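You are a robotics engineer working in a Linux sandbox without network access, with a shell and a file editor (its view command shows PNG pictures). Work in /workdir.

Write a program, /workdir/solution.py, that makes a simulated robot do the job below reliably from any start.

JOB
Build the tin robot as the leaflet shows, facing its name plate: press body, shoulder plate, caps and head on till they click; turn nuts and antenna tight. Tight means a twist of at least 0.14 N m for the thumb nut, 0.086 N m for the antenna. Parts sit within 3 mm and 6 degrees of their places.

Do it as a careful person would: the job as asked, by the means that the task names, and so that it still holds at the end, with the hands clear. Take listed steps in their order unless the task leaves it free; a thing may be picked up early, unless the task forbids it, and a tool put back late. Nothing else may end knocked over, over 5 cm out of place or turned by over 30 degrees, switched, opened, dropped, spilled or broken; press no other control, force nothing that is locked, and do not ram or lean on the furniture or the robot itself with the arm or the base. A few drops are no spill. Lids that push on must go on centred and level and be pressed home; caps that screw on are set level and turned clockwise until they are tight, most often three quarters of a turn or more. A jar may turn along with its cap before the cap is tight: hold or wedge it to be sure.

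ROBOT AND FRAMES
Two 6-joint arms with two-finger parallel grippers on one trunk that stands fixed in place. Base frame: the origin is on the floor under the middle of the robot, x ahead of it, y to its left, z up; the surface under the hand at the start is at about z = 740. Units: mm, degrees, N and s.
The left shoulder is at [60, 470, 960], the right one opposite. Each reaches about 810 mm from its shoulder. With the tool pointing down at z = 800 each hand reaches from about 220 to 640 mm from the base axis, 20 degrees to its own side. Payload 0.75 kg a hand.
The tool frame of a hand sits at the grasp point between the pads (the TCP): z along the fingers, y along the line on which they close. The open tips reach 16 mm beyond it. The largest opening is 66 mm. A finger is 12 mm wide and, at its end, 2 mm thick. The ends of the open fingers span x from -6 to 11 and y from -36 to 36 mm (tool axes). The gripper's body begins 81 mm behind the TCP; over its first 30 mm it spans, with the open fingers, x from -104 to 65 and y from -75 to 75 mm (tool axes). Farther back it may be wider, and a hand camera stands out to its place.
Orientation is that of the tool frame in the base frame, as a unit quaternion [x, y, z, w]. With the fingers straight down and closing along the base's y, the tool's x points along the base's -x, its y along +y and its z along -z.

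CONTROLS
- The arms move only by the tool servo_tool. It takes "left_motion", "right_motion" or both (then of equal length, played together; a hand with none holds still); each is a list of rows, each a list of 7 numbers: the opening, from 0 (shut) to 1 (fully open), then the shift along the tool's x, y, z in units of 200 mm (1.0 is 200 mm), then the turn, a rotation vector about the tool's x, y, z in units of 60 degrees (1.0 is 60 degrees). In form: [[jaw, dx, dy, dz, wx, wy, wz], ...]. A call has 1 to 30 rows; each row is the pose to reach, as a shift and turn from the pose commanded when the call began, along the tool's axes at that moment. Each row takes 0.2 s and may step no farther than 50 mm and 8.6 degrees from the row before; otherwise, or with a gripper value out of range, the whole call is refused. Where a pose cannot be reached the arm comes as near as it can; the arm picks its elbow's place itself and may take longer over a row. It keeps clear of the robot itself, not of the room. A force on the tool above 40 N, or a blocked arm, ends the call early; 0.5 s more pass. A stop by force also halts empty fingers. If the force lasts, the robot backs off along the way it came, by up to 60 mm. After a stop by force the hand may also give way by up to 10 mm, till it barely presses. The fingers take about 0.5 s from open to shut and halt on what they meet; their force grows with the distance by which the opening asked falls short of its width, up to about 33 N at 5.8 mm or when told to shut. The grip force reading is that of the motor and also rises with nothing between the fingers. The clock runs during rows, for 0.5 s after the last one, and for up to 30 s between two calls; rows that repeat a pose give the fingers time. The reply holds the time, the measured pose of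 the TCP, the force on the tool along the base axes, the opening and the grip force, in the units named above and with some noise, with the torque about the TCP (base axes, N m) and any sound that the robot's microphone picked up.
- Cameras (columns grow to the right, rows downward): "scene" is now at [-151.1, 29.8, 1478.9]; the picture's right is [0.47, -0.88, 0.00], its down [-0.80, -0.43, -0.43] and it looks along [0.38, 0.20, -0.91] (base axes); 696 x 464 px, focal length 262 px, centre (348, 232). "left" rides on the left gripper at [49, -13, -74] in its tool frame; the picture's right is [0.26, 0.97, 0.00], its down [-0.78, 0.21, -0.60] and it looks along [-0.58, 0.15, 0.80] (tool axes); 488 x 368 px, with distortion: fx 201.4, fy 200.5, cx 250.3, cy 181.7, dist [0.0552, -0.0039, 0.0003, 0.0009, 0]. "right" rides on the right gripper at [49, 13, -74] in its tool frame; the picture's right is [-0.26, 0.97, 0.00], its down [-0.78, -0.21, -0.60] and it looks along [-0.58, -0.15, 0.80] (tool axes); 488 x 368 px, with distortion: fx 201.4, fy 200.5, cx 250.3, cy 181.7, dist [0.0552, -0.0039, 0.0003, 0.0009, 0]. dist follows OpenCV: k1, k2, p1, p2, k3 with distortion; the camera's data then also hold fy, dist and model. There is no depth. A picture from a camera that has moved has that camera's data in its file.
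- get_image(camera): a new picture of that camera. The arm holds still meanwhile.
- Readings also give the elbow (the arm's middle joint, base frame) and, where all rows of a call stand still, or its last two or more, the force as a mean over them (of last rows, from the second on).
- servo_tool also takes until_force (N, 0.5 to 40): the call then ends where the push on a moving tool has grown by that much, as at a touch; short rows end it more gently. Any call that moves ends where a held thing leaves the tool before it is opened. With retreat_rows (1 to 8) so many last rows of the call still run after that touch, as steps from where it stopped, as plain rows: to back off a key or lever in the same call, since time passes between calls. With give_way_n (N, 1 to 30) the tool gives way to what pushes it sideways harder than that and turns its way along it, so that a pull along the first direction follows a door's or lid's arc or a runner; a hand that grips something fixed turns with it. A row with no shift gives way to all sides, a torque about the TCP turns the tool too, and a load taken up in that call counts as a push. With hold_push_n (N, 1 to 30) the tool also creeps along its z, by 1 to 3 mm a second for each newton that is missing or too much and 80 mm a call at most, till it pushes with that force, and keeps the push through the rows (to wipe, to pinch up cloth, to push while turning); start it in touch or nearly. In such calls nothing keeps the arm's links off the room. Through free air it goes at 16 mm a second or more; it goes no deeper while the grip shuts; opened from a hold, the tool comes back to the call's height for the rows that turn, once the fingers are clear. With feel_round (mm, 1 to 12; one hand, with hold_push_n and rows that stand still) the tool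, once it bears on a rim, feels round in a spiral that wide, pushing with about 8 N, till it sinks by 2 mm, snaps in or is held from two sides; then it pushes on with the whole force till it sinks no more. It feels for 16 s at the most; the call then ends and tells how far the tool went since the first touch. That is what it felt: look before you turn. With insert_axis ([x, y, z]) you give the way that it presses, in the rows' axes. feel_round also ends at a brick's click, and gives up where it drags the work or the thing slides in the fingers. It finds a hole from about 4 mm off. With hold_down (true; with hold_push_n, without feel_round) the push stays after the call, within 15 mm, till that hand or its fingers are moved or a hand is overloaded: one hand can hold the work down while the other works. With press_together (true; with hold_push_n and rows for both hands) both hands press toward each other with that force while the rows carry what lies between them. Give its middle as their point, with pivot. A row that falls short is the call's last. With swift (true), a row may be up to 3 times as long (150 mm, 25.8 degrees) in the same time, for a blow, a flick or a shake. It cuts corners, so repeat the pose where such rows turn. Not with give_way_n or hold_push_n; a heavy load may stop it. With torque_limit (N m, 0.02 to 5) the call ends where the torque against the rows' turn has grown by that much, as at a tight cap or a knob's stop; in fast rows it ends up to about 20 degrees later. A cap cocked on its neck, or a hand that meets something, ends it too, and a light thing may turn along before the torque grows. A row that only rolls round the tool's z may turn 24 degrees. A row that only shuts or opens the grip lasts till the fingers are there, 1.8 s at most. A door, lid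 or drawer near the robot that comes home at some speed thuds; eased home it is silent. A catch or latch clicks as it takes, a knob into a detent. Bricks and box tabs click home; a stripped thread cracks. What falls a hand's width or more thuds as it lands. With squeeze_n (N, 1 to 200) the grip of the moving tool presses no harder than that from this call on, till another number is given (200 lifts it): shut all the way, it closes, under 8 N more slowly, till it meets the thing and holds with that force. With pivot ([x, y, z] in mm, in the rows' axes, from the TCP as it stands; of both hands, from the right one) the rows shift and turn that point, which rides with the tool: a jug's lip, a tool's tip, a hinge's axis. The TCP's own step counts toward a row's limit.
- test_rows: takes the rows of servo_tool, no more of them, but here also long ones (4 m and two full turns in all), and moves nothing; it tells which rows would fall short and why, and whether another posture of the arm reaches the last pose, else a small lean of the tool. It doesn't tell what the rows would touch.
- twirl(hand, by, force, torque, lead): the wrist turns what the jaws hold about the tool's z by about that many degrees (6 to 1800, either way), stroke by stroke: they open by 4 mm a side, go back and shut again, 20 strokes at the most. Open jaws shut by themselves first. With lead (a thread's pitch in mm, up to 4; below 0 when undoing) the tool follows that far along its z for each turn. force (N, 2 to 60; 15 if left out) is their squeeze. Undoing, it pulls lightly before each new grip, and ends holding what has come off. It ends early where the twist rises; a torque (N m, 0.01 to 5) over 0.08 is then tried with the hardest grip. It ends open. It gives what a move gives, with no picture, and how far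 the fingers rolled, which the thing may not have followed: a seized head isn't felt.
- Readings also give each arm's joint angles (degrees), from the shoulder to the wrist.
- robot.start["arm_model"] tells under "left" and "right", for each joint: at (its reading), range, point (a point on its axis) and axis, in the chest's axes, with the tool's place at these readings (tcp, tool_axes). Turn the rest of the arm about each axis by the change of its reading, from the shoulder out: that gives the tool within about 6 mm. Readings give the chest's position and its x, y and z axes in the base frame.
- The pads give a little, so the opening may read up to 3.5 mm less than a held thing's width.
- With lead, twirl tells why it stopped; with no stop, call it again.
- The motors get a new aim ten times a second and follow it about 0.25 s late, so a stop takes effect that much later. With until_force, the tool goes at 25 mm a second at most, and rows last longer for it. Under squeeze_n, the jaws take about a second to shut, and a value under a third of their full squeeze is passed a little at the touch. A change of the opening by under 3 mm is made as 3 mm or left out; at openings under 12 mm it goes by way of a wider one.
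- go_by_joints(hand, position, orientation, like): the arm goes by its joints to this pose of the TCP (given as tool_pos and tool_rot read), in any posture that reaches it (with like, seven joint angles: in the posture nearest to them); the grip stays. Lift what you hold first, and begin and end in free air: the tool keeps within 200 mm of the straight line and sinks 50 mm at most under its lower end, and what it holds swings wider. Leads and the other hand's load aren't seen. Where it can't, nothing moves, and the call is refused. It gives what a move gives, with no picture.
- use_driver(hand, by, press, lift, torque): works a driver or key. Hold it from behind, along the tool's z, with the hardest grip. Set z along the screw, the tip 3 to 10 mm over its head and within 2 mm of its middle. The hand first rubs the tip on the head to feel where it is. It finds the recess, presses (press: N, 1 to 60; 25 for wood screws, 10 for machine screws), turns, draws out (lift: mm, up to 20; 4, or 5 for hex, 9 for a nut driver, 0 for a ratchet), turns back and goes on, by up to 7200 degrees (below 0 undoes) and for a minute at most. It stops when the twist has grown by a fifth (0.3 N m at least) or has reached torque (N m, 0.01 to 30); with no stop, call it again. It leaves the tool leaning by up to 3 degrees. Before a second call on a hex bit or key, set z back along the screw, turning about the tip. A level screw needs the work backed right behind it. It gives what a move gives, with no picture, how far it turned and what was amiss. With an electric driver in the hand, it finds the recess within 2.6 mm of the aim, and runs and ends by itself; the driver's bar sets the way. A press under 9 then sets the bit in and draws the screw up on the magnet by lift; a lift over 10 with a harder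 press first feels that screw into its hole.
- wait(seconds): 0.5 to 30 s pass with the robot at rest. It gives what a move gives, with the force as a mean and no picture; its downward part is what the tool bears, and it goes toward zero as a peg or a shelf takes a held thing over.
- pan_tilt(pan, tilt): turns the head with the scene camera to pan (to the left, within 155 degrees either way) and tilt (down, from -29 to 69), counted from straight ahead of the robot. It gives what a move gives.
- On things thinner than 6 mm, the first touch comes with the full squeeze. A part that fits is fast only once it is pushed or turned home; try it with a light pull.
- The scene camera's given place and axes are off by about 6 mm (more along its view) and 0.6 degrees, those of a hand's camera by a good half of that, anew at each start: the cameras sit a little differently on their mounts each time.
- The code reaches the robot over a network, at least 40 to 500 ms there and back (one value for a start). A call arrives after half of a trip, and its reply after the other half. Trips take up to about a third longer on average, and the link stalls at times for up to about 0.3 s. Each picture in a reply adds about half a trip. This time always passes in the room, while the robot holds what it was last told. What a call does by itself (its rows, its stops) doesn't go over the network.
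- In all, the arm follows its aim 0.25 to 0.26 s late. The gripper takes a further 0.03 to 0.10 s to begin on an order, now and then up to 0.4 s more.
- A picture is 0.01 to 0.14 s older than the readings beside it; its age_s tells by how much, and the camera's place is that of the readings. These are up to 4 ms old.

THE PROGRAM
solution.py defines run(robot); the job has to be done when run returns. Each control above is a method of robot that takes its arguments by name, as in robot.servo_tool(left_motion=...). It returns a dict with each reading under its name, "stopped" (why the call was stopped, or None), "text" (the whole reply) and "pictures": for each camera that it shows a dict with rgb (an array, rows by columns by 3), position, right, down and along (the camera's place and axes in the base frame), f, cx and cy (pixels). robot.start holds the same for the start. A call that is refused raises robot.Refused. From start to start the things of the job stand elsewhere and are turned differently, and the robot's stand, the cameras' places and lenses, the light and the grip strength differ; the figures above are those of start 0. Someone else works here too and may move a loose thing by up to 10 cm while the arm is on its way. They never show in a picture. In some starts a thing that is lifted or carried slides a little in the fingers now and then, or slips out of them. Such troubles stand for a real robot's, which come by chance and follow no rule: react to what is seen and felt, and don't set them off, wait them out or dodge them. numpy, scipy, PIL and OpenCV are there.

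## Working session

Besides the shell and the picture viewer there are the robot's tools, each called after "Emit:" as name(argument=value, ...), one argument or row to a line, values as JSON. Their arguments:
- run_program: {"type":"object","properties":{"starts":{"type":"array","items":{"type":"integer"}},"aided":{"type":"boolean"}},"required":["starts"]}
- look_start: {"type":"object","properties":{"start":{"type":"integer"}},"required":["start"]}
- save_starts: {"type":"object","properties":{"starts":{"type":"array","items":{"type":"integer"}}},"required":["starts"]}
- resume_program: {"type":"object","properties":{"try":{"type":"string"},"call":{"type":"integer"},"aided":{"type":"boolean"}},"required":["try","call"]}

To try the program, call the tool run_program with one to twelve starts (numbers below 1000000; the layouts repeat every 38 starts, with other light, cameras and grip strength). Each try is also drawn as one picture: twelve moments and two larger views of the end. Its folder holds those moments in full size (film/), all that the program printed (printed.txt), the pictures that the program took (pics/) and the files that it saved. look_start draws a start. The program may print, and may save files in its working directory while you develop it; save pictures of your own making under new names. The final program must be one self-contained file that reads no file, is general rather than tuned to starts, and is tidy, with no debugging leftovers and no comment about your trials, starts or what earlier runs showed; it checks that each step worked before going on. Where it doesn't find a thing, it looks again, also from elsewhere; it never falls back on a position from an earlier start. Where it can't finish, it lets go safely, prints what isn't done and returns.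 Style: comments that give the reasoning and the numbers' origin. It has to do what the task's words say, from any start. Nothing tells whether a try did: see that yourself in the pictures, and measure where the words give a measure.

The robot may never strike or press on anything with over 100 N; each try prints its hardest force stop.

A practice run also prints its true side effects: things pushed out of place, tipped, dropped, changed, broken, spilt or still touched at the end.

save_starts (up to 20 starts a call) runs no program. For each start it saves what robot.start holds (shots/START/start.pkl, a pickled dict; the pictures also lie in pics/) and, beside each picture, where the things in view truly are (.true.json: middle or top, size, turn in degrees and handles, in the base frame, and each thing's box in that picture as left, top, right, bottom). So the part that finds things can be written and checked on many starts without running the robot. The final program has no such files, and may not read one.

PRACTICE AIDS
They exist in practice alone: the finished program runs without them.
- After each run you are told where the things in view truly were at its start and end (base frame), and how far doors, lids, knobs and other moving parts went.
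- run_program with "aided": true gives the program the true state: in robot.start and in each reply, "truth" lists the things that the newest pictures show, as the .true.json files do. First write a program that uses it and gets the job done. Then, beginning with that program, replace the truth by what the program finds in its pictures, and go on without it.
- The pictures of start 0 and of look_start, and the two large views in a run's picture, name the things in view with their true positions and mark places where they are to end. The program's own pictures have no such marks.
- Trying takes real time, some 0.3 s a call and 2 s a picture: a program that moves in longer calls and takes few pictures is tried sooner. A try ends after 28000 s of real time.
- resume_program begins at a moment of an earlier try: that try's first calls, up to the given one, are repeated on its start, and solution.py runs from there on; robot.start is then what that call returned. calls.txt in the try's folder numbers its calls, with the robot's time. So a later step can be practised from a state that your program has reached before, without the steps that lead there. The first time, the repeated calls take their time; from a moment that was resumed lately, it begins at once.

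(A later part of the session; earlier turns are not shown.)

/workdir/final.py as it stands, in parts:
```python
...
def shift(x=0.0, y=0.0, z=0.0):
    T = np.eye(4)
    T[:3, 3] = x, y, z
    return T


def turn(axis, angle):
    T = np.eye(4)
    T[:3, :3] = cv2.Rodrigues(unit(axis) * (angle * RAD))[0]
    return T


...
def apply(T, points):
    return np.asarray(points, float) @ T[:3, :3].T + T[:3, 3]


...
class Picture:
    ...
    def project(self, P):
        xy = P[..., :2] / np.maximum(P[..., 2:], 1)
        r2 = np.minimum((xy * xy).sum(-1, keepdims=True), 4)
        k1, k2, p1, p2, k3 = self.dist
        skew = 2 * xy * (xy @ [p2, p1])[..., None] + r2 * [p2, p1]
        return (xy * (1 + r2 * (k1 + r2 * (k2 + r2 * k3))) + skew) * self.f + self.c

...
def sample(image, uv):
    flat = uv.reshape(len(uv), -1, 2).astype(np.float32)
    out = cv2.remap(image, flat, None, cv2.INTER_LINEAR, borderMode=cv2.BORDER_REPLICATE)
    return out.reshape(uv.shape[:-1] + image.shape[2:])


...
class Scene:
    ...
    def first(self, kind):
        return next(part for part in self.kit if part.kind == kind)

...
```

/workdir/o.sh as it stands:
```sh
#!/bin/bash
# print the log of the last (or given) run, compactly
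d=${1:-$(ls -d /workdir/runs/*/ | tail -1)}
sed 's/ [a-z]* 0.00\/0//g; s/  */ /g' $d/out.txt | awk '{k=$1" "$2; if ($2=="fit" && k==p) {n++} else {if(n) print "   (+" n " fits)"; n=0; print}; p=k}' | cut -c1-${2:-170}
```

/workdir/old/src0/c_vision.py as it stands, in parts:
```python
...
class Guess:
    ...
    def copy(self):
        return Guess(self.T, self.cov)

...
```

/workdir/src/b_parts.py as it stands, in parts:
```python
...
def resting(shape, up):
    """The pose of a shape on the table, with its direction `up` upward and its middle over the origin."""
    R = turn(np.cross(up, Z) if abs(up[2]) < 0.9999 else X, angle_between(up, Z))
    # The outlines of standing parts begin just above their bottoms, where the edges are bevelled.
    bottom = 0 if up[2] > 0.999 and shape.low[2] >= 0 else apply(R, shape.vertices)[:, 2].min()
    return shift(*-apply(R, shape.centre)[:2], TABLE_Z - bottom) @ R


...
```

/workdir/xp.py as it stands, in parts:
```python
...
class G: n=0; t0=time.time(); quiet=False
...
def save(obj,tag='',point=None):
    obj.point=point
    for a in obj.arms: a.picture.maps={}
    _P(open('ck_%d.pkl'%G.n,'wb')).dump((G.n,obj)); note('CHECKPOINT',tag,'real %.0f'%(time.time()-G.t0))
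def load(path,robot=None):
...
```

```bash
cd /workdir; ./o.sh runs/056_start45 150 | awk '$1>=518' | grep "motor" | grep -v "lead \|fit . [a-ln-z]" | head -30; python - <<'E'
import cv2,numpy as np,glob
fs=[f for f in sorted(glob.glob('runs/056_start45/ov_0*')) if 514<=int(f[-9:-5])<=530][:6]; print(fs)
im=[cv2.resize(cv2.imread(f)[330:730,250:750],(400,320)) for f in fs]
cv2.imwrite('v/a.png',np.vstack([np.hstack(im[:3]),np.hstack(im[3:6])]))
E
```

```text
518 blob 1337 [399. 382.] motor x- 7 g1339 q0.80 l0 | motor x- -172 g1339 q0.80 l0 | motor x- -97 g1128 q0.66 l-125
518 fit l motor 0.66/48 jump 0.3
520 blob 1416 [397. 381.] motor x- -82 g1381 q0.81 l0 | motor x- 97 g1378 q0.81 l0 | motor x- 30 g1215 q0.66 l-133
520 fit l motor 0.63/48 jump 0.4
522 blob 1384 [397. 382.] motor x- -172 g1269 q0.74 l2 | motor x- 7 g1264 q0.74 l-2 | motor x- 87 g1087 q0.63 l-103
522 fit l motor 0.57/59 jump 0.3
525 blob 1459 [398. 381.] motor x- -80 g1313 q0.75 l14 | motor x- 99 g1303 q0.74 l-14 | motor x- -174 g1136 q0.61 l-143
525 fit l motor 0.53/60 jump 0.4
525 hunch motor [400.7 365.55 757.7 ]
525 move motor left [ 0. 0. 30.] 0 -50 0 [398.4 382.5 757.65] [397.31 373.06 742.86]
528 fit l motor 0.35/90 jump 1.1
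528 blob 3511 [399. 378.] motor x- -80 g1358 q0.42 l55 | motor x- -175 g2041 q0.48 l-55 | motor x- 4 g2041 q0.48 l-55
528 fit l motor 0.53/68 jump 0.5
528 CHECKPOINT TROUBLE the motor is not where it was real 1595
536 blob 1662 [399. 381.] motor x- 97 g1249 q0.75 l0 | motor x- -82 g1250 q0.75 l0
536 fit l motor 0.76/52 jump 0.3
538 blob 1824 [399. 382.] motor x- 100 g1612 q0.76 l11 | motor x- -79 g1597 q0.76 l-11 | motor x- 4 g1574 q0.71 l-61
538 fit l motor 0.56/66 jump 0.5
540 blob 1334 [399. 382.] motor x- 8 g1331 q0.79 l0 | motor x- -171 g1331 q0.79 l0 | motor x- -94 g1103 q0.65 l-126
540 fit l motor 0.66/48 jump 0.2
542 blob 1429 [398. 381.] motor x- -82 g1399 q0.80 l0 | motor x- 97 g1395 q0.80 l0 | motor x- 31 g1215 q0.66 l-130
542 fit l motor 0.66/49 jump 0.5
544 blob 1382 [398. 382.] motor x- -173 g1267 q0.73 l6 | motor x- 6 g1264 q0.73 l-6 | motor x- 81 g1145 q0.65 l-81
544 fit l motor 0.60/60 jump 0.3
547 blob 1448 [398. 382.] motor x- -80 g1300 q0.75 l13 | motor x- 99 g1287 q0.74 l-13 | motor x- -176 g1140 q0.62 l-112
547 fit l motor 0.49/59 jump 0.5
547 hunch motor [400.81 365.47 757.7 ]
547 move motor left [ 0. 0. 30.] 0 -50 0 [398.53 382.42 757.65] [397.31 373.06 742.86]
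550 fit l motor 0.43/90 jump 0.8
550 blob 3507 [399. 378.] motor x- -82 g1580 q0.50 l426 | motor x- -175 g2040 q0.48 l-426 | motor x- 4 g2038 q0.48 l-426
['runs/056_start45/ov_0514l.jpg', 'runs/056_start45/ov_0516l.jpg', 'runs/056_start45/ov_0518l.jpg', 'runs/056_start45/ov_0520l.jpg', 'runs/056_start45/ov_0522l.jpg', 'runs/056_start45/ov_0525l.jpg']
```

View /workdir/v/a.png

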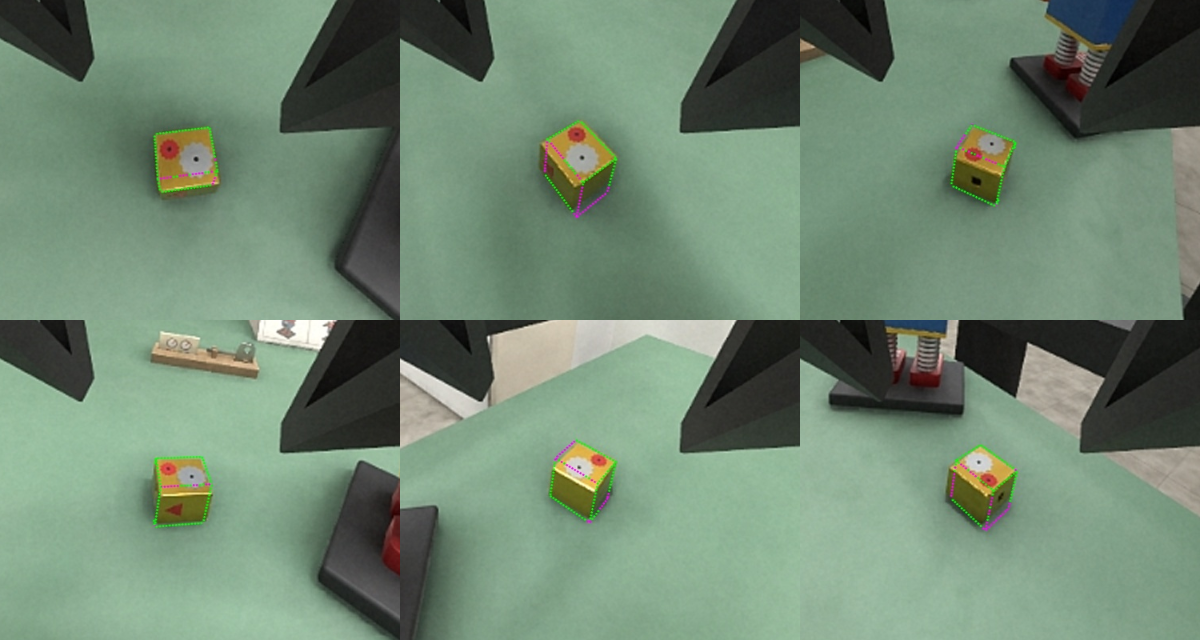

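```bash
cd /workdir; f=$(grep -l feel_round runs/*/log.txt); echo $f; grep -A24 "feel_round" $f | grep -v "right_\|chest\|head pan\|elbow\|joint" | cut -c1-260 | head -24; cat > t7.py <<'E'
from xp import *
G.quiet=True
sc=load('056_start45/ck_514.pkl'); a=sc.left; m=sc.first('motor')
sc.fit([a],sc.parts,(8,4,2))
best=[]
for yaw in (97,187,277,7):
    s=sc.belief.save(); sc.lay(m,shift(398,378)@turn(Z,yaw)@resting(m.shape,-Y),5,5); f=sc.fit([a],[m],(8,4,2),20)[m]
    g=np.stack(np.meshgrid(np.arange(-20,20,.125),[-12.65],np.arange(37,-3,-.125),indexing='ij'),-1)[:,0].transpose(1,0,2)
    uv=a.picture.project(apply(inv(a.T@a.mount.value)@m.T,g.reshape(-1,3)))
    im=sample(a.picture.rgb,uv).reshape(320,320,3)[...,::-1].clip(0,255).astype('u1').copy()
    for k in range(0,321,40): im[k:k+1]//=2; im[:,k:k+1]//=2
    best.append(im); print(yaw,f)
cv2.imwrite('v/a.png',np.hstack(best))
E
python t7.py
```

```text
runs/012_start4/log.txt
#138 servo_tool {'left_motion': 1, 'hold_push_n': 8, 'feel_round': 5}
time_s: 174.6
left_tool_pos: [411.3, 67.6, 818.1]
left_tool_rot: [0.247, 0.969, -0.012, 0.007]
left_contact_force: [-2.4, 3.8, 4.2]
left_mean force: [-1.57, 2.15, 3.76]
left_ft_torque: [0.1, 0.11, 0.01]
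left_opening: 21.3
left_gripper_force: 28.1
the left tool went since the first touch: [-0.3, 0.0, -52.2]
--
#146 servo_tool {'left_motion': 1, 'hold_push_n': 8, 'feel_round': 5}
time_s: 200.3
left_tool_pos: [416.3, 66.1, 881.1]
left_tool_rot: [0.257, 0.966, -0.021, 0.017]
left_contact_force: [-7.7, 5.8, 10.1]
left_mean force: [0.17, -0.63, 9.42]
left_ft_torque: [0.01, 0.14, 0.03]
left_opening: 21.3
left_gripper_force: 27.8
the left tool went since the first touch: [6.2, 2.5, -0.3]Traceback (most recent call last):
  File "/workdir/t7.py", line 10, in <module>
    im=sample(a.picture.rgb,uv).reshape(320,320,3)[...,::-1].clip(0,255).astype('u1').copy()
       ~~~~~~^^^^^^^^^^^^^^^^^^
  File "/workdir/src/c_vision.py", line 64, in sample
    out = cv2.remap(image, flat, None, cv2.INTER_LINEAR, borderMode=cv2.BORDER_REPLICATE)
cv2.error: OpenCV(4.12.0) /io/opencv/modules/imgproc/src/imgwarp.cpp:1713: error: (-215:Assertion failed) dst.cols < SHRT_MAX && dst.rows < SHRT_MAX && src.cols < SHRT_MAX && src.rows < SHRT_MAX in function 'remap'
```

View /workdir/v/a.png

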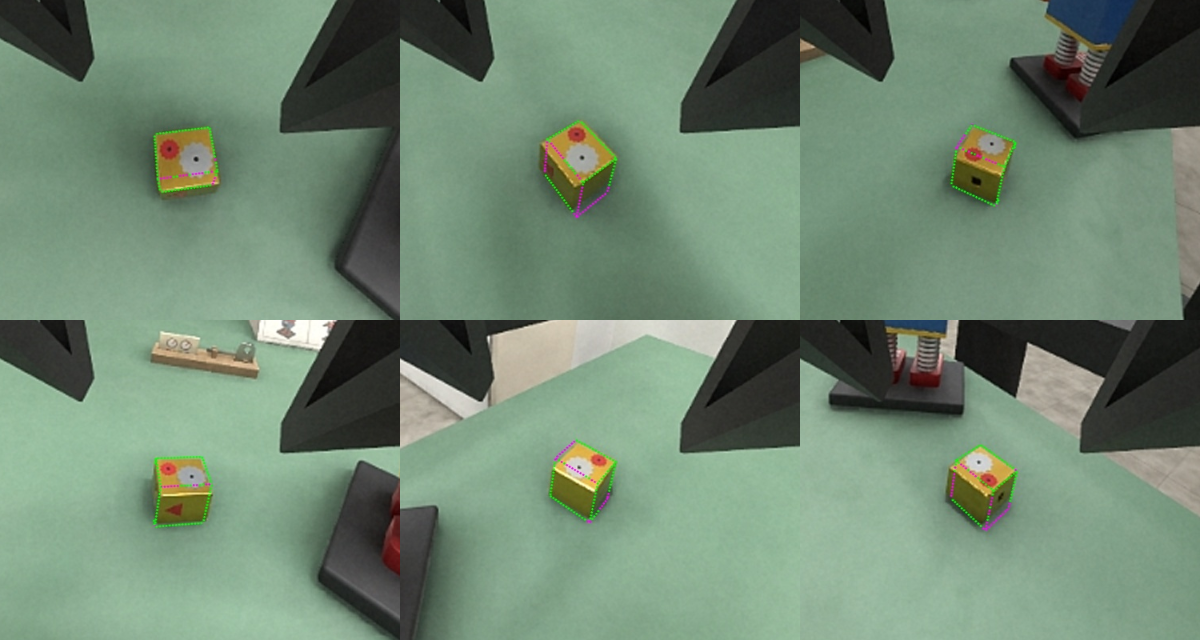

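```bash
cd /workdir; ls; wc -l src/*.py; cat src/i_build.py
```

```text
__pycache__
dev.py
devsol.py
dimfit.py
dims.pkl
dry.py
e1.py
e2.py
ed.py
fin.py
final.py
hv.py
lay
lib0.py
make.py
models.py
mont.py
o.sh
old
pics
rebuild.py
res_0.pkl
res_2.pkl
resume.py
runs
shots
show.py
sm.sh
solution.py
src
src_bak1
src_bak2
src_bak3
start0
t.py
t2.py
t3.py
t4.py
t5.py
t6.py
t7.py
topview.py
v
xp.py
   221 src/a_geom.py
   127 src/b_parts.py
   361 src/c_vision.py
   111 src/d_kin.py
   220 src/e_arm.py
   272 src/f_scene.py
   402 src/g_find.py
   379 src/h_handle.py
   502 src/i_build.py
   137 src/j_job.py
  2732 total


# ---------------------------------------------------------------------------
# Building: the left hand puts each part on while the right hand's camera watches from the side.
# ---------------------------------------------------------------------------

class Step:
    """One part's place in its host's frame. It goes in along `way`; `gates` are the distances
    from its place at which a hole has to meet a pin."""

    def __init__(self, kind, host, seat, gates, finish=None, stop=0.0, torque=0.0, way=-Z):
        self.kind, self.host, self.seat, self.gates = kind, host, shift(*seat), gates
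        self.finish, self.stop, self.way, self.torque = finish, stop, way, torque
        self.part, self.spin, self.done = None, 0, False


# The leaflet's order. The places follow from the parts' sizes: each rests on the one before.
STEPS = (
    [('foot', 'stand', (s * 22, -5.6, 15.5), (84.5, 73, 8.5)) for s in BOTH]
    + [('leg', 'stand', (s * 22, 6, 31.5), (68.5, 57)) for s in BOTH]
    + [('hip', 'stand', (0, 6, 77.5), (22.5, 11))]
    + [('nut', 'stand', (s * 22, 6, 88.5), (11.5,), 'screw', 6.2, 0.14) for s in BOTH]
    + [('body', 'hip', (0, 0, 5), (6.5,), 'press', 1),
       ('motor', 'body', (0, 3.8, 29), (43, 16.4)),
       ('key', 'body', (58, 3.8, 47.3), (36.7, 14.7), None, 0, 0, -X),
       ('panel', 'body', (0, -21.6, 30), (42, 35), None, 19),
       ('shoulder', 'body', (0, 0, 65.8), (6.2,), 'press')]
    + [('arm', 'shoulder', (s * 52, 0, 11.8), (23.6, 15.8)) for s in BOTH]
    + [('cap', 'shoulder', (s * 52, 0, 27.6), (7.8,), 'press') for s in BOTH]
    + [('ring', 'shoulder', (0, 0, 11.8), (21, 9.3)),
       ('head', 'shoulder', (0, 0, 22.8), (10,), 'press'),
       ('crown', 'head', (0, 0, 37.6), (17.6,)),
       ('antenna', 'head', (0, 0, 47.8), (7.4,), 'screw', 4, 0.086)])


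class Builder(Handler):
    HOVER = 7.0

    def __init__(self, robot):
        super().__init__(robot)
        self.steps = [Step(*step) for step in STEPS]

    def built(self, kind):
        return next(part for part in self.kit if part.kind == kind and part.built)

    def corridor(self, start, end):
        """The room that the stand sweeps, turning as it may, with 10 mm to spare; and the hand's room at its end."""
        sweep = Shape(rod(186, 0, 100, BLACK))
        return [(shift(*point, TABLE_Z), sweep) for point in np.linspace(start, end, 2 + int(np.linalg.norm(end - start) / 40))]

    def within(self, part, shapes):
        balls = moved(part.T, part.shape.balls)
        return any(shape.gaps(apply(inv(T), balls[:, :3]), balls[:, 3]).min() < 0 for T, shape in shapes)

    def choose_site(self):
        """Where to build. Twirling needs an upright hand, which reaches 560 mm at the antenna's height."""
        here = self.built('stand').T[:2, 3]
        grid = np.stack(np.meshgrid(np.arange(280, 600, 10.0), np.arange(-50, 350, 10.0)), -1).reshape(-1, 2)
        grid = np.r_[[here], grid]
        left, right = (np.linalg.norm(grid - arm.linkage.shoulder[:2], axis=1) for arm in self.arms)
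        length = np.linalg.norm(grid - here, axis=1)
        costs = (0.02 * np.maximum(left - 460, 0) + 0.02 * np.maximum(right - 780, 0) + 0.003 * length + (length > 0)
                 + 100 * ((left > 515) | (left < 340) | (right > 860)))
        # The key goes in from 115 mm to the side, where the hand must still be able to lean either way.
        key = np.linalg.norm(grid + 115 * self.built('stand').T[:2, 0] - self.left.linkage.shoulder[:2], axis=1)
        costs += 0.04 * np.maximum(key - 515, 0)
        # The right hand passes its parts over at the table's front edge, midway between the arms: that has to stay free.
        front = -self.table[np.argmin(self.table[:, 0]), 2] / self.table[:, 0].min()
        costs += 0.06 * np.maximum(220 - np.linalg.norm(grid - [max(front + 60, 300), 0], axis=1), 0)
        costs += 100 * (self.beyond_table(grid) > -90) * (length > 0)
        way = here + np.linspace(0, 1, 12)[:, None, None] * (grid - here)
        for part in self.parts:
            if part.host is None and not part.built:
                gaps = cdist(way.reshape(-1, 2), apply(part.T, part.shape.balls[:, :3])[:, :2]).min(1).reshape(12, -1)
                costs += (20 if part.kind == 'rack' else 1) * (gaps.min(0) < 100) * (length > 0)
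                costs += (2 if part.kind == 'rack' else 0.3) * ramp(gaps[-1], 170, 100)
        for T, shape in self.fixtures:
            P = apply(inv(T), np.c_[grid, np.full(len(grid), TABLE_Z + 10)])
            costs += 0.2 * (30 - shape.gaps(P, np.full(len(P), 150.0)))
        return grid[np.argmin(costs)]

    def drag_stand(self, site):
        """The stand outweighs the hand's payload, so it is slid by the foot of its leading rod."""
        arm, stand = self.left, self.built('stand')
        way = np.r_[site - stand.T[:2, 3], 0]
        ahead = max(GRIPS['stand'], key=lambda grip: stand.T[:3, :3] @ grip.centre @ way)

        def aslant(grasp):
            return abs(np.cross(stand.T[:3, :3] @ grasp.across, unit(way))[2])

        others = self.obstacles([stand])
        holds = list(islice(self.holds(arm, stand, stand.T, others, [
            g for g in grasps('stand') if g.grip is ahead and abs(g.tilt) >= 20]), 120))
        holds.sort(key=lambda hold: hold[0] - 0.8 * min(abs(hold[1].tilt), 30) + 60 * aslant(hold[1]))
        for share, (_, grasp) in product((1, 0.7, 0.4), holds):
            # A pull along the pads makes the rod creep out of them within some 110 mm; a pull across them doesn't.
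            pull = way * min(share, 80 / (aslant(grasp) * np.linalg.norm(way) + 1))
            if all(self.room(arm, stand, shift(*(pull * t)) @ stand.T, grasp, others) for t in (1, 0.5)):
                note('drag', pull, grasp.spin, grasp.tilt, aslant(grasp))
                if self.close_on(arm, stand, grasp):
                    start = arm.T
                    arm.glide(shift(*pull) @ start, step=10)
                    self.lay(stand, shift(*((arm.T - start)[:3, 3] * [1, 1, 0])) @ stand.T, 8, 15)
                    arm.grip(grasp.gape)
                    arm.glide(arm.T @ shift(0, 0, -self.BACK), raised(arm.T @ shift(0, 0, -self.BACK), 45))
                    self.travel(arm, self.viewpoint(arm, stand.centre, (0, 25, -25), (0, 12, 25)), Arm.FULL)
                    self.sight(arm, stand, 24)
                return
        raise Trouble('the left hand can not get at the stand')

    def survey_stand(self):
        """Views of the stand from several sides place it, and teach both arms their true poses near it."""
        stand = self.built('stand')
        for arm in self.arms:
            facing = heading(stand.centre - arm.linkage.shoulder)
            views = [(0, 10, 260), (-70, 0, 210), (70, 0, 210), (0, 0, 170)] if arm is self.left else [(0, 35, 260), (-45, 45, 230), (45, 45, 230)]
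            for yaw, pitch, distance in views:
                q = arm.posture(self.aimed(arm, stand.centre, downward(stand.centre, facing + yaw, pitch), distance))
                if q is not None and self.gaps(arm, arm.balls(q), self.obstacles(), ()).min() > 15:
                    self.travel(arm, q, Arm.FULL)
                    self.sight(arm, stand, 24)
            self.park(arm)

    def prepare_site(self):
        stand = self.built('stand')
        for _ in range(6):
            site = self.choose_site()
            note('site', site, stand.T[:2, 3])
            if np.linalg.norm(site - stand.T[:2, 3]) < 25:
                break
            corridor = self.corridor(stand.T[:2, 3], site)
            for part in self.loose():
                if self.within(part, corridor):
                    self.fetch(part, self.upright_grasps(part), corridor)
            self.drag_stand(site)
        self.survey_stand()
        self.clear_shadow()

    def clear_shadow(self):
        """Moves away the parts that no hand could get at once the robot has grown beside them."""
        stand, fixtures = self.built('stand'), self.fixtures
        places, robot = {'stand': stand.T}, []
        for step in self.steps:
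            places[step.kind] = places[step.host] @ step.seat
            for part in self.loose():
                if part.kind == step.kind and np.linalg.norm(part.centre - stand.centre) < 240:
                    finals, others = self.upright_grasps(part), self.loose()
                    try:
                        self.fixtures = fixtures + robot
                        shadowed = self.next_move(part, finals, (), others) is None
                    finally:
                        self.fixtures = fixtures
                    if shadowed:
                        note('shadowed', part.kind, part.centre)
                        self.fetch(part, finals, [(stand.T, Shape(rod(300, 0, 250, BLACK)))])
            robot.append((places[step.kind], SHAPES[step.kind]))

    def goal(self, step, distance=0.0, spin=0.0):
        """The pose that the step's part is to have, this far before its place."""
        return self.built(step.host).T @ shift(*(-step.way * distance)) @ step.seat @ turn(Z, spin)

    def stroke(self, step, H, grip, spin, spare):
        """How good it is to put the part on with the tool at H in its frame; None if it can't be done.

        A plan keeps some degrees and millimetres to `spare`, since the part will sit a little otherwise in the hand."""
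        arm, way, stop = self.left, [], step.stop + grip.short
        for distance in (step.gates[0] + 20, step.gates[0], (step.gates[0] + stop) / 2, stop):
            way.append(arm.posture(self.goal(step, distance, spin) @ H, way[-1] if way else None, spare))
            if way[-1] is None:
                return None
        balls = np.concatenate([arm.balls(q, grip.width + 6) for q in way])
        gap = self.gaps(arm, balls, self.obstacles([step.part]), ()).min()
        if gap < spare - 4.5:
            return None
        # The other camera sees most when it looks between the fingers; a twirl needs the wrist's roll both ways.
        side = (self.goal(step, 0, spin) @ H)[:3, 0] @ unit((self.goal(step)[:3, 3] - self.right.linkage.shoulder) * [1, 1, 0])
        return 2 * min(gap, 8) + 8 * abs(side) - abs(way[0][5]) / (6 if step.finish == 'screw' else 20), way[0]

    def best_spin(self, step, H, grip, spare):
        options = [(self.stroke(step, H, grip, spin, spare), spin) for spin in range(0, 360, REPEAT.get(step.kind, 360))]
        return max(((found[0], spin) for found, spin in options if found), default=(0, None))[1]

    def final_grasps(self, step):
        @cache
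        def serves(grip, spin, tilt):
            return self.best_spin(step, Grasp(grip, spin, tilt).H, grip, 3.5) is not None

        steepest = 30 if step.kind in RACKED else 0
        return [g for g in grasps(step.kind) if g.grip.final and abs(g.tilt) <= steepest + 20 * g.grip.flat
                and serves(g.grip, g.spin % REPEAT.get(step.kind, 360), g.tilt)]

    def tool_at(self, step, distance, offset=np.zeros(6)):
        """The tool's pose that holds the part this far before its place, off by a small step in the host's axes."""
        goal = self.goal(step, distance)
        return goal @ from_step(offset) @ turn(Z, step.spin) @ inv(step.part.T) @ self.left.T

    def whereabouts(self, step):
        """How far the part is before its place, and its step from the line that it should go along."""
        error = to_step(inv(self.goal(step)) @ step.part.T @ turn(Z, -step.spin))
        distance = -error[:3] @ step.way
        error[:3] += distance * step.way
        return distance, error

    def push(self, step):
        return -self.left.force @ self.goal(step)[:3, :3] @ step.way

    def neighbours(self, step):
        """What is measured along with the step's part: its host first."""
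        host = self.built(step.host)
        return [host] + [part for part in self.parts if part.built and part is not host and part is not step.part
                         and np.linalg.norm(part.centre - self.goal(step)[:3, 3]) < part.shape.radius + 45]

    def line_up(self, step, viewers, distance):
        """Holds the part still, this far before its place, and measures it and the host with both cameras."""
        arm = self.left
        for _ in range(3):
            self.gauge(viewers, step.part, self.neighbours(step))
            now, error = self.whereabouts(step)
            note('  lined up', now, error, np.sqrt(np.diag(self.belief.doubt([Back(link) for link in self.built(step.host).chain[::-1]] + step.part.chain))))
            if np.linalg.norm(error[:3]) < 2.5 and np.linalg.norm(error[3:]) < 2 and abs(now - distance) < 4:
                return
            arm.land(self.tool_at(step, distance + 8), self.tool_at(step, distance), 2)

    def peck(self, step, gate):
        """Tries the gate straight on. A part that is blocked stays at the gate and presses with some 9 N."""
        self.left.land(self.tool_at(step, gate + 5, self.lead), self.tool_at(step, gate - 4.2, self.lead), 1.6, free=False)
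        if 0.5 < gate - self.whereabouts(step)[0] < 2.3:
            # It is on a chamfer or in a tight hole, and gets twice the push.
            self.left.glide(self.tool_at(step, gate - 8, self.lead), step=2)
        distance, error = self.whereabouts(step)
        note('  peck depth %.1f push %.1f' % (gate - distance, self.push(step)), error, self.lead[:3])
        if distance > gate - 2.3:
            self.lead[:3] = np.clip(self.lead[:3] - 0.5 * error[:3], -0.8, 0.8)
        return distance < gate - 2.3

    def scrub(self, step, gate):
        """Slides the blocked part round in widening circles, with a slight twist to and fro, till it sinks."""
        arm = self.left
        across = np.array([axis for axis in np.eye(3) if not axis @ step.way])
        blocked = self.whereabouts(step)[0]
        for radius in np.arange(0.5, 3.1, 0.5):
            angles = np.linspace(0, 2 * math.pi, 9 + int(5 * radius)) + 4 * radius
            path = [arm.posture(self.tool_at(step, blocked - 3.8, np.r_[
                radius * np.array([math.cos(a), math.sin(a)]) @ across, step.way * 0.6 * radius * math.sin(3 * a)]), None, 0.5)
                for a in angles]
            if any(q is None for q in path):
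                break
            leans = np.clip(np.gradient(path, axis=0) / 0.02, -1, 1)
            arm.play([arm.command(q, lean) for q, lean in zip(path, leans)])
            arm.lean = leans[-1]
            distance, error = self.whereabouts(step)
            note('  scrub', radius, 'depth %.1f push %.1f' % (blocked - distance, self.push(step)), error, arm.force)
            if distance < blocked - 1.5:
                self.lead[:3] = error[:3]
                return True
        return False

    def enter(self, step, gate, viewers):
        """Gets the hole onto its pin."""
        for _ in range(3):
            if self.peck(step, gate) or self.peck(step, gate) or self.scrub(step, gate):
                return
            self.lead = np.zeros(6)
            self.left.glide(self.tool_at(step, gate + 4), step=4)
            self.gauge(viewers, step.part, self.neighbours(step))
        raise Trouble('the %s does not go in' % step.kind)

    def slide(self, step, distance):
        arm = self.left
        arm.glide(self.tool_at(step, distance, self.lead), step=4)
        note('  slid', distance, *self.whereabouts(step), self.push(step))

    def present(self, part):
        """The hand that holds a flat part sees it edge on, so the other camera is shown its face."""
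        arm, spot = self.left, self.built('stand').T[:3, 3] + 215 * Z
        facing = heading(spot - self.right.linkage.shoulder)
        postures = [arm.posture(downward(spot, facing + yaw)) for yaw in (-75, -105, 75, 105)]
        self.travel(arm, min((q for q in postures if q is not None), key=lambda q: abs(q[5])))
        if self.watch(self.right, part.centre, [part]):
            self.belief.loosen(part.guess, [1, 0, 2, 0, 3, 0])
            self.gauge([self.right], part, enough=0.8)

    def approach(self, step):
        """Brings the held part before its first gate, and the right camera beside it."""
        arm, part = self.left, step.part
        if part.kind in RACKED and not arm.grasp.grip.flat:
            self.present(part)
        H = inv(part.T) @ arm.T
        spin = self.best_spin(step, H, arm.grasp.grip, 0.5)
        if spin is None:
            raise Trouble('the %s can not go on as it is held' % part.kind)
        step.spin, gate = spin, step.gates[0]
        self.travel(arm, self.stroke(step, H, arm.grasp.grip, step.spin, 0.5)[1])
        self.gauge([arm], part, self.neighbours(step))
        arm.land(self.tool_at(step, gate + 16), self.tool_at(step, gate + self.HOVER), 2)
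        postures = [arm.posture(self.tool_at(step, d), None, 0.5) for d in (gate / 2, step.stop, gate + 25)]
        point = apply(self.goal(step, 0.7 * gate), part.shape.centre * [1, 1, 0])
        watched = self.watch(self.right, point, [part, self.built(step.host)], [q for q in postures if q is not None])
        return [arm] + [self.right] * watched

    def feed(self, step, viewers):
        for gate in step.gates:
            if self.whereabouts(step)[0] > gate + 8:
                self.slide(step, gate + 4)
            self.enter(step, gate, viewers)
        self.slide(step, step.stop + self.left.grasp.grip.short - 1.5)

    def tuck_in(self, step):
        """The panel's slot leaves it 0.5 mm each way, and a corner that catches would swing it in the fingers.

        So one corner goes in first, leaning on the front wall and then on the slot's end, which guide the rest."""
        arm, (wall, slot) = self.left, step.gates
        side = min(BOTH, key=lambda s: self.tool_at(step, wall, np.r_[0, 0, 0, 0, s * 12, 0])[2, 2]
                   + 9 * (arm.posture(self.tool_at(step, wall, np.r_[0, 0, 0, 0, s * 14, 0])) is None))
        corner = shift(side * step.part.shape.high[0])

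        def at(distance, x, y, tilt):
            return self.tool_at(step, distance, to_step(shift(side * x, y) @ corner @ turn(Y, side * tilt) @ inv(corner)))

        arm.land(at(wall + 8, -4, 1.5, 12), at(slot + 3.5, -4, 1.5, 12), 2, free=False)
        note('  tuck', *self.whereabouts(step), arm.force)
        arm.glide(at(slot + 3.5, -4, -1.8, 12), at(slot - 5, -4, -1.5, 12), step=1.5)
        note('  tuck', *self.whereabouts(step), arm.force)
        arm.glide(at(slot - 5, 1.5, -1.2, 9), at(slot - 5, 2.2, -1, 0), at(slot - 10, 1, -0.5, 0), at(step.stop, 0, 0, 0), step=1.5)
        note('  tuck', *self.whereabouts(step), arm.force)

    def put_on(self, step):
        """Brings the part onto its pins, and checks with both cameras that it has not just slid in the fingers."""
        arm, part = self.left, step.part
        viewers = self.approach(step)
        for _ in range(3):
            self.line_up(step, viewers, step.gates[0] + self.HOVER)
            self.lead = np.zeros(6)
            if part.kind == 'panel':
                self.tuck_in(step)
            else:
                self.feed(step, viewers)
            self.belief.loosen(part.guess, [0.5, 0, 1.5, 0, 3, 0])
            self.gauge(viewers, part, self.neighbours(step))
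            distance, error = self.whereabouts(step)
            note('  in place', distance, error)
            enough = step.gates[-1] - 3 if step.finish == 'press' else step.stop + arm.grasp.grip.short + 2.5
            # Of a key that is in, only half of its round wing shows, which tells its angle poorly.
            if distance < enough and np.linalg.norm(error[:3]) < 3 and np.linalg.norm(error[3:]) < (20 if part.kind == 'key' else 6):
                return viewers
            self.draw_out(step)
        raise Trouble('the %s stops %.0f mm short of its place' % (part.kind, distance))

    def draw_out(self, step):
        way = self.goal(step)[:3, :3] @ step.way
        length = step.gates[0] + self.HOVER + 5 - self.whereabouts(step)[0]
        self.left.glide(shift(*(-way * length)) @ self.left.T, step=6)

    def seat(self, step, spread, distance=0.0):
        """From now on the step's part counts as a piece of the robot."""
        self.put(step.part, self.built(step.host), shift(*(-step.way * distance)) @ step.seat, spread)
        step.part.built, step.spin = True, 0

    def leave(self, step):
        """Lets go of the part in its place."""
        arm, grip = self.left, self.left.grasp.grip
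        self.seat(step, [0.7, 0.7, 1.5, 0.7, 0.7, 2.5], grip.short)
        self.let_go(arm, grip.width + (5 if grip.short else 10), max(step.gates[0] - 20, 0) + 35)

    def locate(self, step, viewers):
        """Measures the part where it sits, or else higher up on its pins. Returns False if it is seen at neither."""
        part, others = step.part, self.neighbours(step)
        self.belief.loosen(self.built('stand').guess, [0.5, 0.5, 0, 0, 0, 0.4])
        for viewer in viewers:
            viewer.shoot()
        start, before, results = self.belief.save(), self.whereabouts(step)[0], []
        for distance in [before, *np.arange(0, step.gates[0] + 4, 4)]:
            self.belief.restore(start)
            if results:
                self.belief.loosen(part.guess, [1, 1, 2, 2, 2, 4])
                part.guess.move([*step.way * (before - distance), 0, 0, 0])
            results.append((self.fit(viewers, [part] + others, (8, 4, 2))[part], self.belief.save()))
            if results[-1][0] > 0.6 or len(results) == 1 and part in self.hidden:
                self.belief.restore(results[-1][1])
                note('placed', step.kind, results[-1][0], *self.whereabouts(step))
                return True
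        found, best = max(results, key=lambda result: result[0] + 0.08 * (result is results[0]))
        self.belief.restore(best)
        note('placed', step.kind, found, *self.whereabouts(step))
        return found > FOUND

    def misfit(self, step):
        """How far the part is off its place, as a share of the 3 mm and 6 degrees that the job allows.

        The head's and the arms' play adds to that of the plate and the hip under them, so it counts for more."""
        distance, error = self.whereabouts(step)
        error[5] *= 1.4 if step.kind in SWINGING else REPEAT.get(step.kind) != ROUND
        return max(math.hypot(distance, *error[:3]) / 3, np.linalg.norm(error[3:]) / 6)

    def hover(self, step):
        """Brings the open hand over a part that sits on the robot. Returns False if there is no room to grip it."""
        arm, part = self.left, step.part
        steepest = 50 if step.kind in SWINGING else 20 * (step.kind in RACKED)
        options = [Grasp(g.grip, g.spin, g.tilt, room=10) for g in grasps(part.kind)
                   if abs(g.tilt) <= steepest and not g.skew and (g.grip.final or step.kind == 'arm')]
        for _, grasp in self.best_holds(arm, part, self.obstacles([part, part.host]), options):
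            self.park(self.right)
            self.travel(arm, arm.posture(part.T @ grasp.H @ shift(0, 0, -self.BACK), None, 0.5), Arm.FULL)
            arm.grasp = grasp
            return True
        return False

    def take_hold(self, step):
        T = step.part.T @ self.left.grasp.H
        self.left.land(T @ shift(0, 0, -30), T, 4, self.left.grasp.gape)

    def nudge(self, step, excess):
        """Grips the part and moves it to its place, and farther by a share `excess`, as the fingers and the pile give."""
        arm, part = self.left, step.part
        self.take_hold(step)
        arm.grip(0)
        distance, error = self.whereabouts(step)
        error[5] *= REPEAT.get(step.kind) != ROUND
        arm.glide(self.tool_at(step, -1.5, -error * [0, 0, 0, 0, 0, excess]), step=2)
        note('  nudged', step.kind, distance, error, arm.force)
        self.seat(step, [0.7, 0.7, 1.5, 1, 1, 3])
        self.let_go(arm, arm.grasp.gape, self.BACK)

    def verify(self, step, viewers):
        """Sees to it that a part that was let go sits in its place. Returns False if it isn't there at all."""
        if viewers and self.locate(step, viewers) and self.misfit(step) < 0.6:
            return True
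        if not self.hover(step):
            return self.locate(step, [self.left])
        for excess in (0.5, 1.2, 2, None):
            if not self.locate(step, [self.left]):
                return False
            if self.misfit(step) < 0.6 or excess is None:
                break
            self.nudge(step, excess)
        if self.misfit(step) > 1:
            print('The %s could not be set quite in its place.' % step.kind)
        return True

    def screw(self, step):
        """Runs the part down its thread in strokes of the wrist, then tightens it by the torque that is read."""
        arm, part, stand = self.left, step.part, self.built('stand')
        width, sense, slipped = arm.grasp.grip.width, arm.linkage.sign, False
        arm.grip(width + 14)
        self.park(self.right)
        for _ in range(18):
            if not arm.sure:
                arm.regain_aim()
            arm.roll(-165 - sense * arm.aim[5], 23.5)
            # A stroke may rock the stand along by some millimetres, so it is measured anew.
            self.belief.loosen(stand.guess, [2, 2, 0, 0, 0, 1.5])
            self.belief.loosen(part.guess, [0, 0, 1, 0, 0, 0])
            self.look([arm], self.neighbours(step) + [part], reaches=(8, 4, 2), search=16)
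            # With the fingertips where its bottom began, the pads hold the part all the way down its thread.
            # The wrist's axis is near the pads' edge; if the part has slipped off there, it is taken by their middle.
            axis = self.goal(step)
            ahead = unit(np.cross(arm.T[:3, 1], -axis[:3, 2]))
            T = pose(apply(axis, [0, 0, step.stop + 16.2]), np.c_[ahead, np.cross(ahead, axis[:3, 2]), -axis[:3, 2]])
            T = T @ shift(-2.5 * slipped)
            arm.land(raised(T, 6), T, 2, free=False)
            arm.lean = np.zeros(6)
            # This squeeze holds twice the torque that ends a stroke, and slips before it harms the thread.
            arm.play([arm.command(arm.posture(T, None, 0.5), arm.lean)] * 3, 0, squeeze_n=round(380 / width))
            # A stop comes 0.25 s late, so the strokes are slower on the last two turns.
            by, rate = (300, 16) if self.whereabouts(step)[0] > 1.8 else (270, 9)
            stopped = slipped or arm.roll(by, rate, torque_limit=0.08)
            note('  stroke', self.whereabouts(step)[0], arm.T[:3, 3] - T[:3, 3], arm.opening, arm.q[5], arm.twist, stopped)
            if stopped and self.tighten(step):
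                self.let_go(arm, width + 14, 40)
                return
            slipped = arm.opening < width - 3.5
            arm.grip(width + 14)
        raise Trouble('the %s does not get tight' % step.kind)

    def tighten(self, step):
        """The wrist's own friction reads as up to 0.08 N m, and the reading scatters by 0.03 N m."""
        arm, twists = self.left, []
        least = arm.grasp.grip.width - 3.5
        if arm.opening > least:
            arm.grip(0, squeeze_n=200)
        while arm.opening > least:
            if len(twists) > 1 and np.mean(twists[-2:]) > step.torque + 0.12:
                return True
            if len(twists) == 9 or abs(arm.aim[5]) > 170:
                break
            arm.roll(3, 1.5)
            twists.append(arm.twist)
            note('  twist', arm.twist, arm.q[5], arm.aim[5], arm.opening)
        return False

    def press(self, step):
        """Push fits take up to 25 N; the push stays under the 40 N at which the robot stops by itself."""
        arm = self.left
        way = self.goal(step)[:3, :3] @ step.way
        rest = arm.command(arm.posture(self.tool_at(step, 0, self.lead), None, 0.5), arm.lean)
        for force in range(14, 60, 7):
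            if not arm.clicks and self.push(step) < 31:
                arm.play([rest + arm.bend(way * force)] * 2)
                note('  press', force, *self.whereabouts(step), arm.force)
        arm.play([rest])
        if not arm.clicks:
            raise Trouble('the %s does not click' % step.kind)
```

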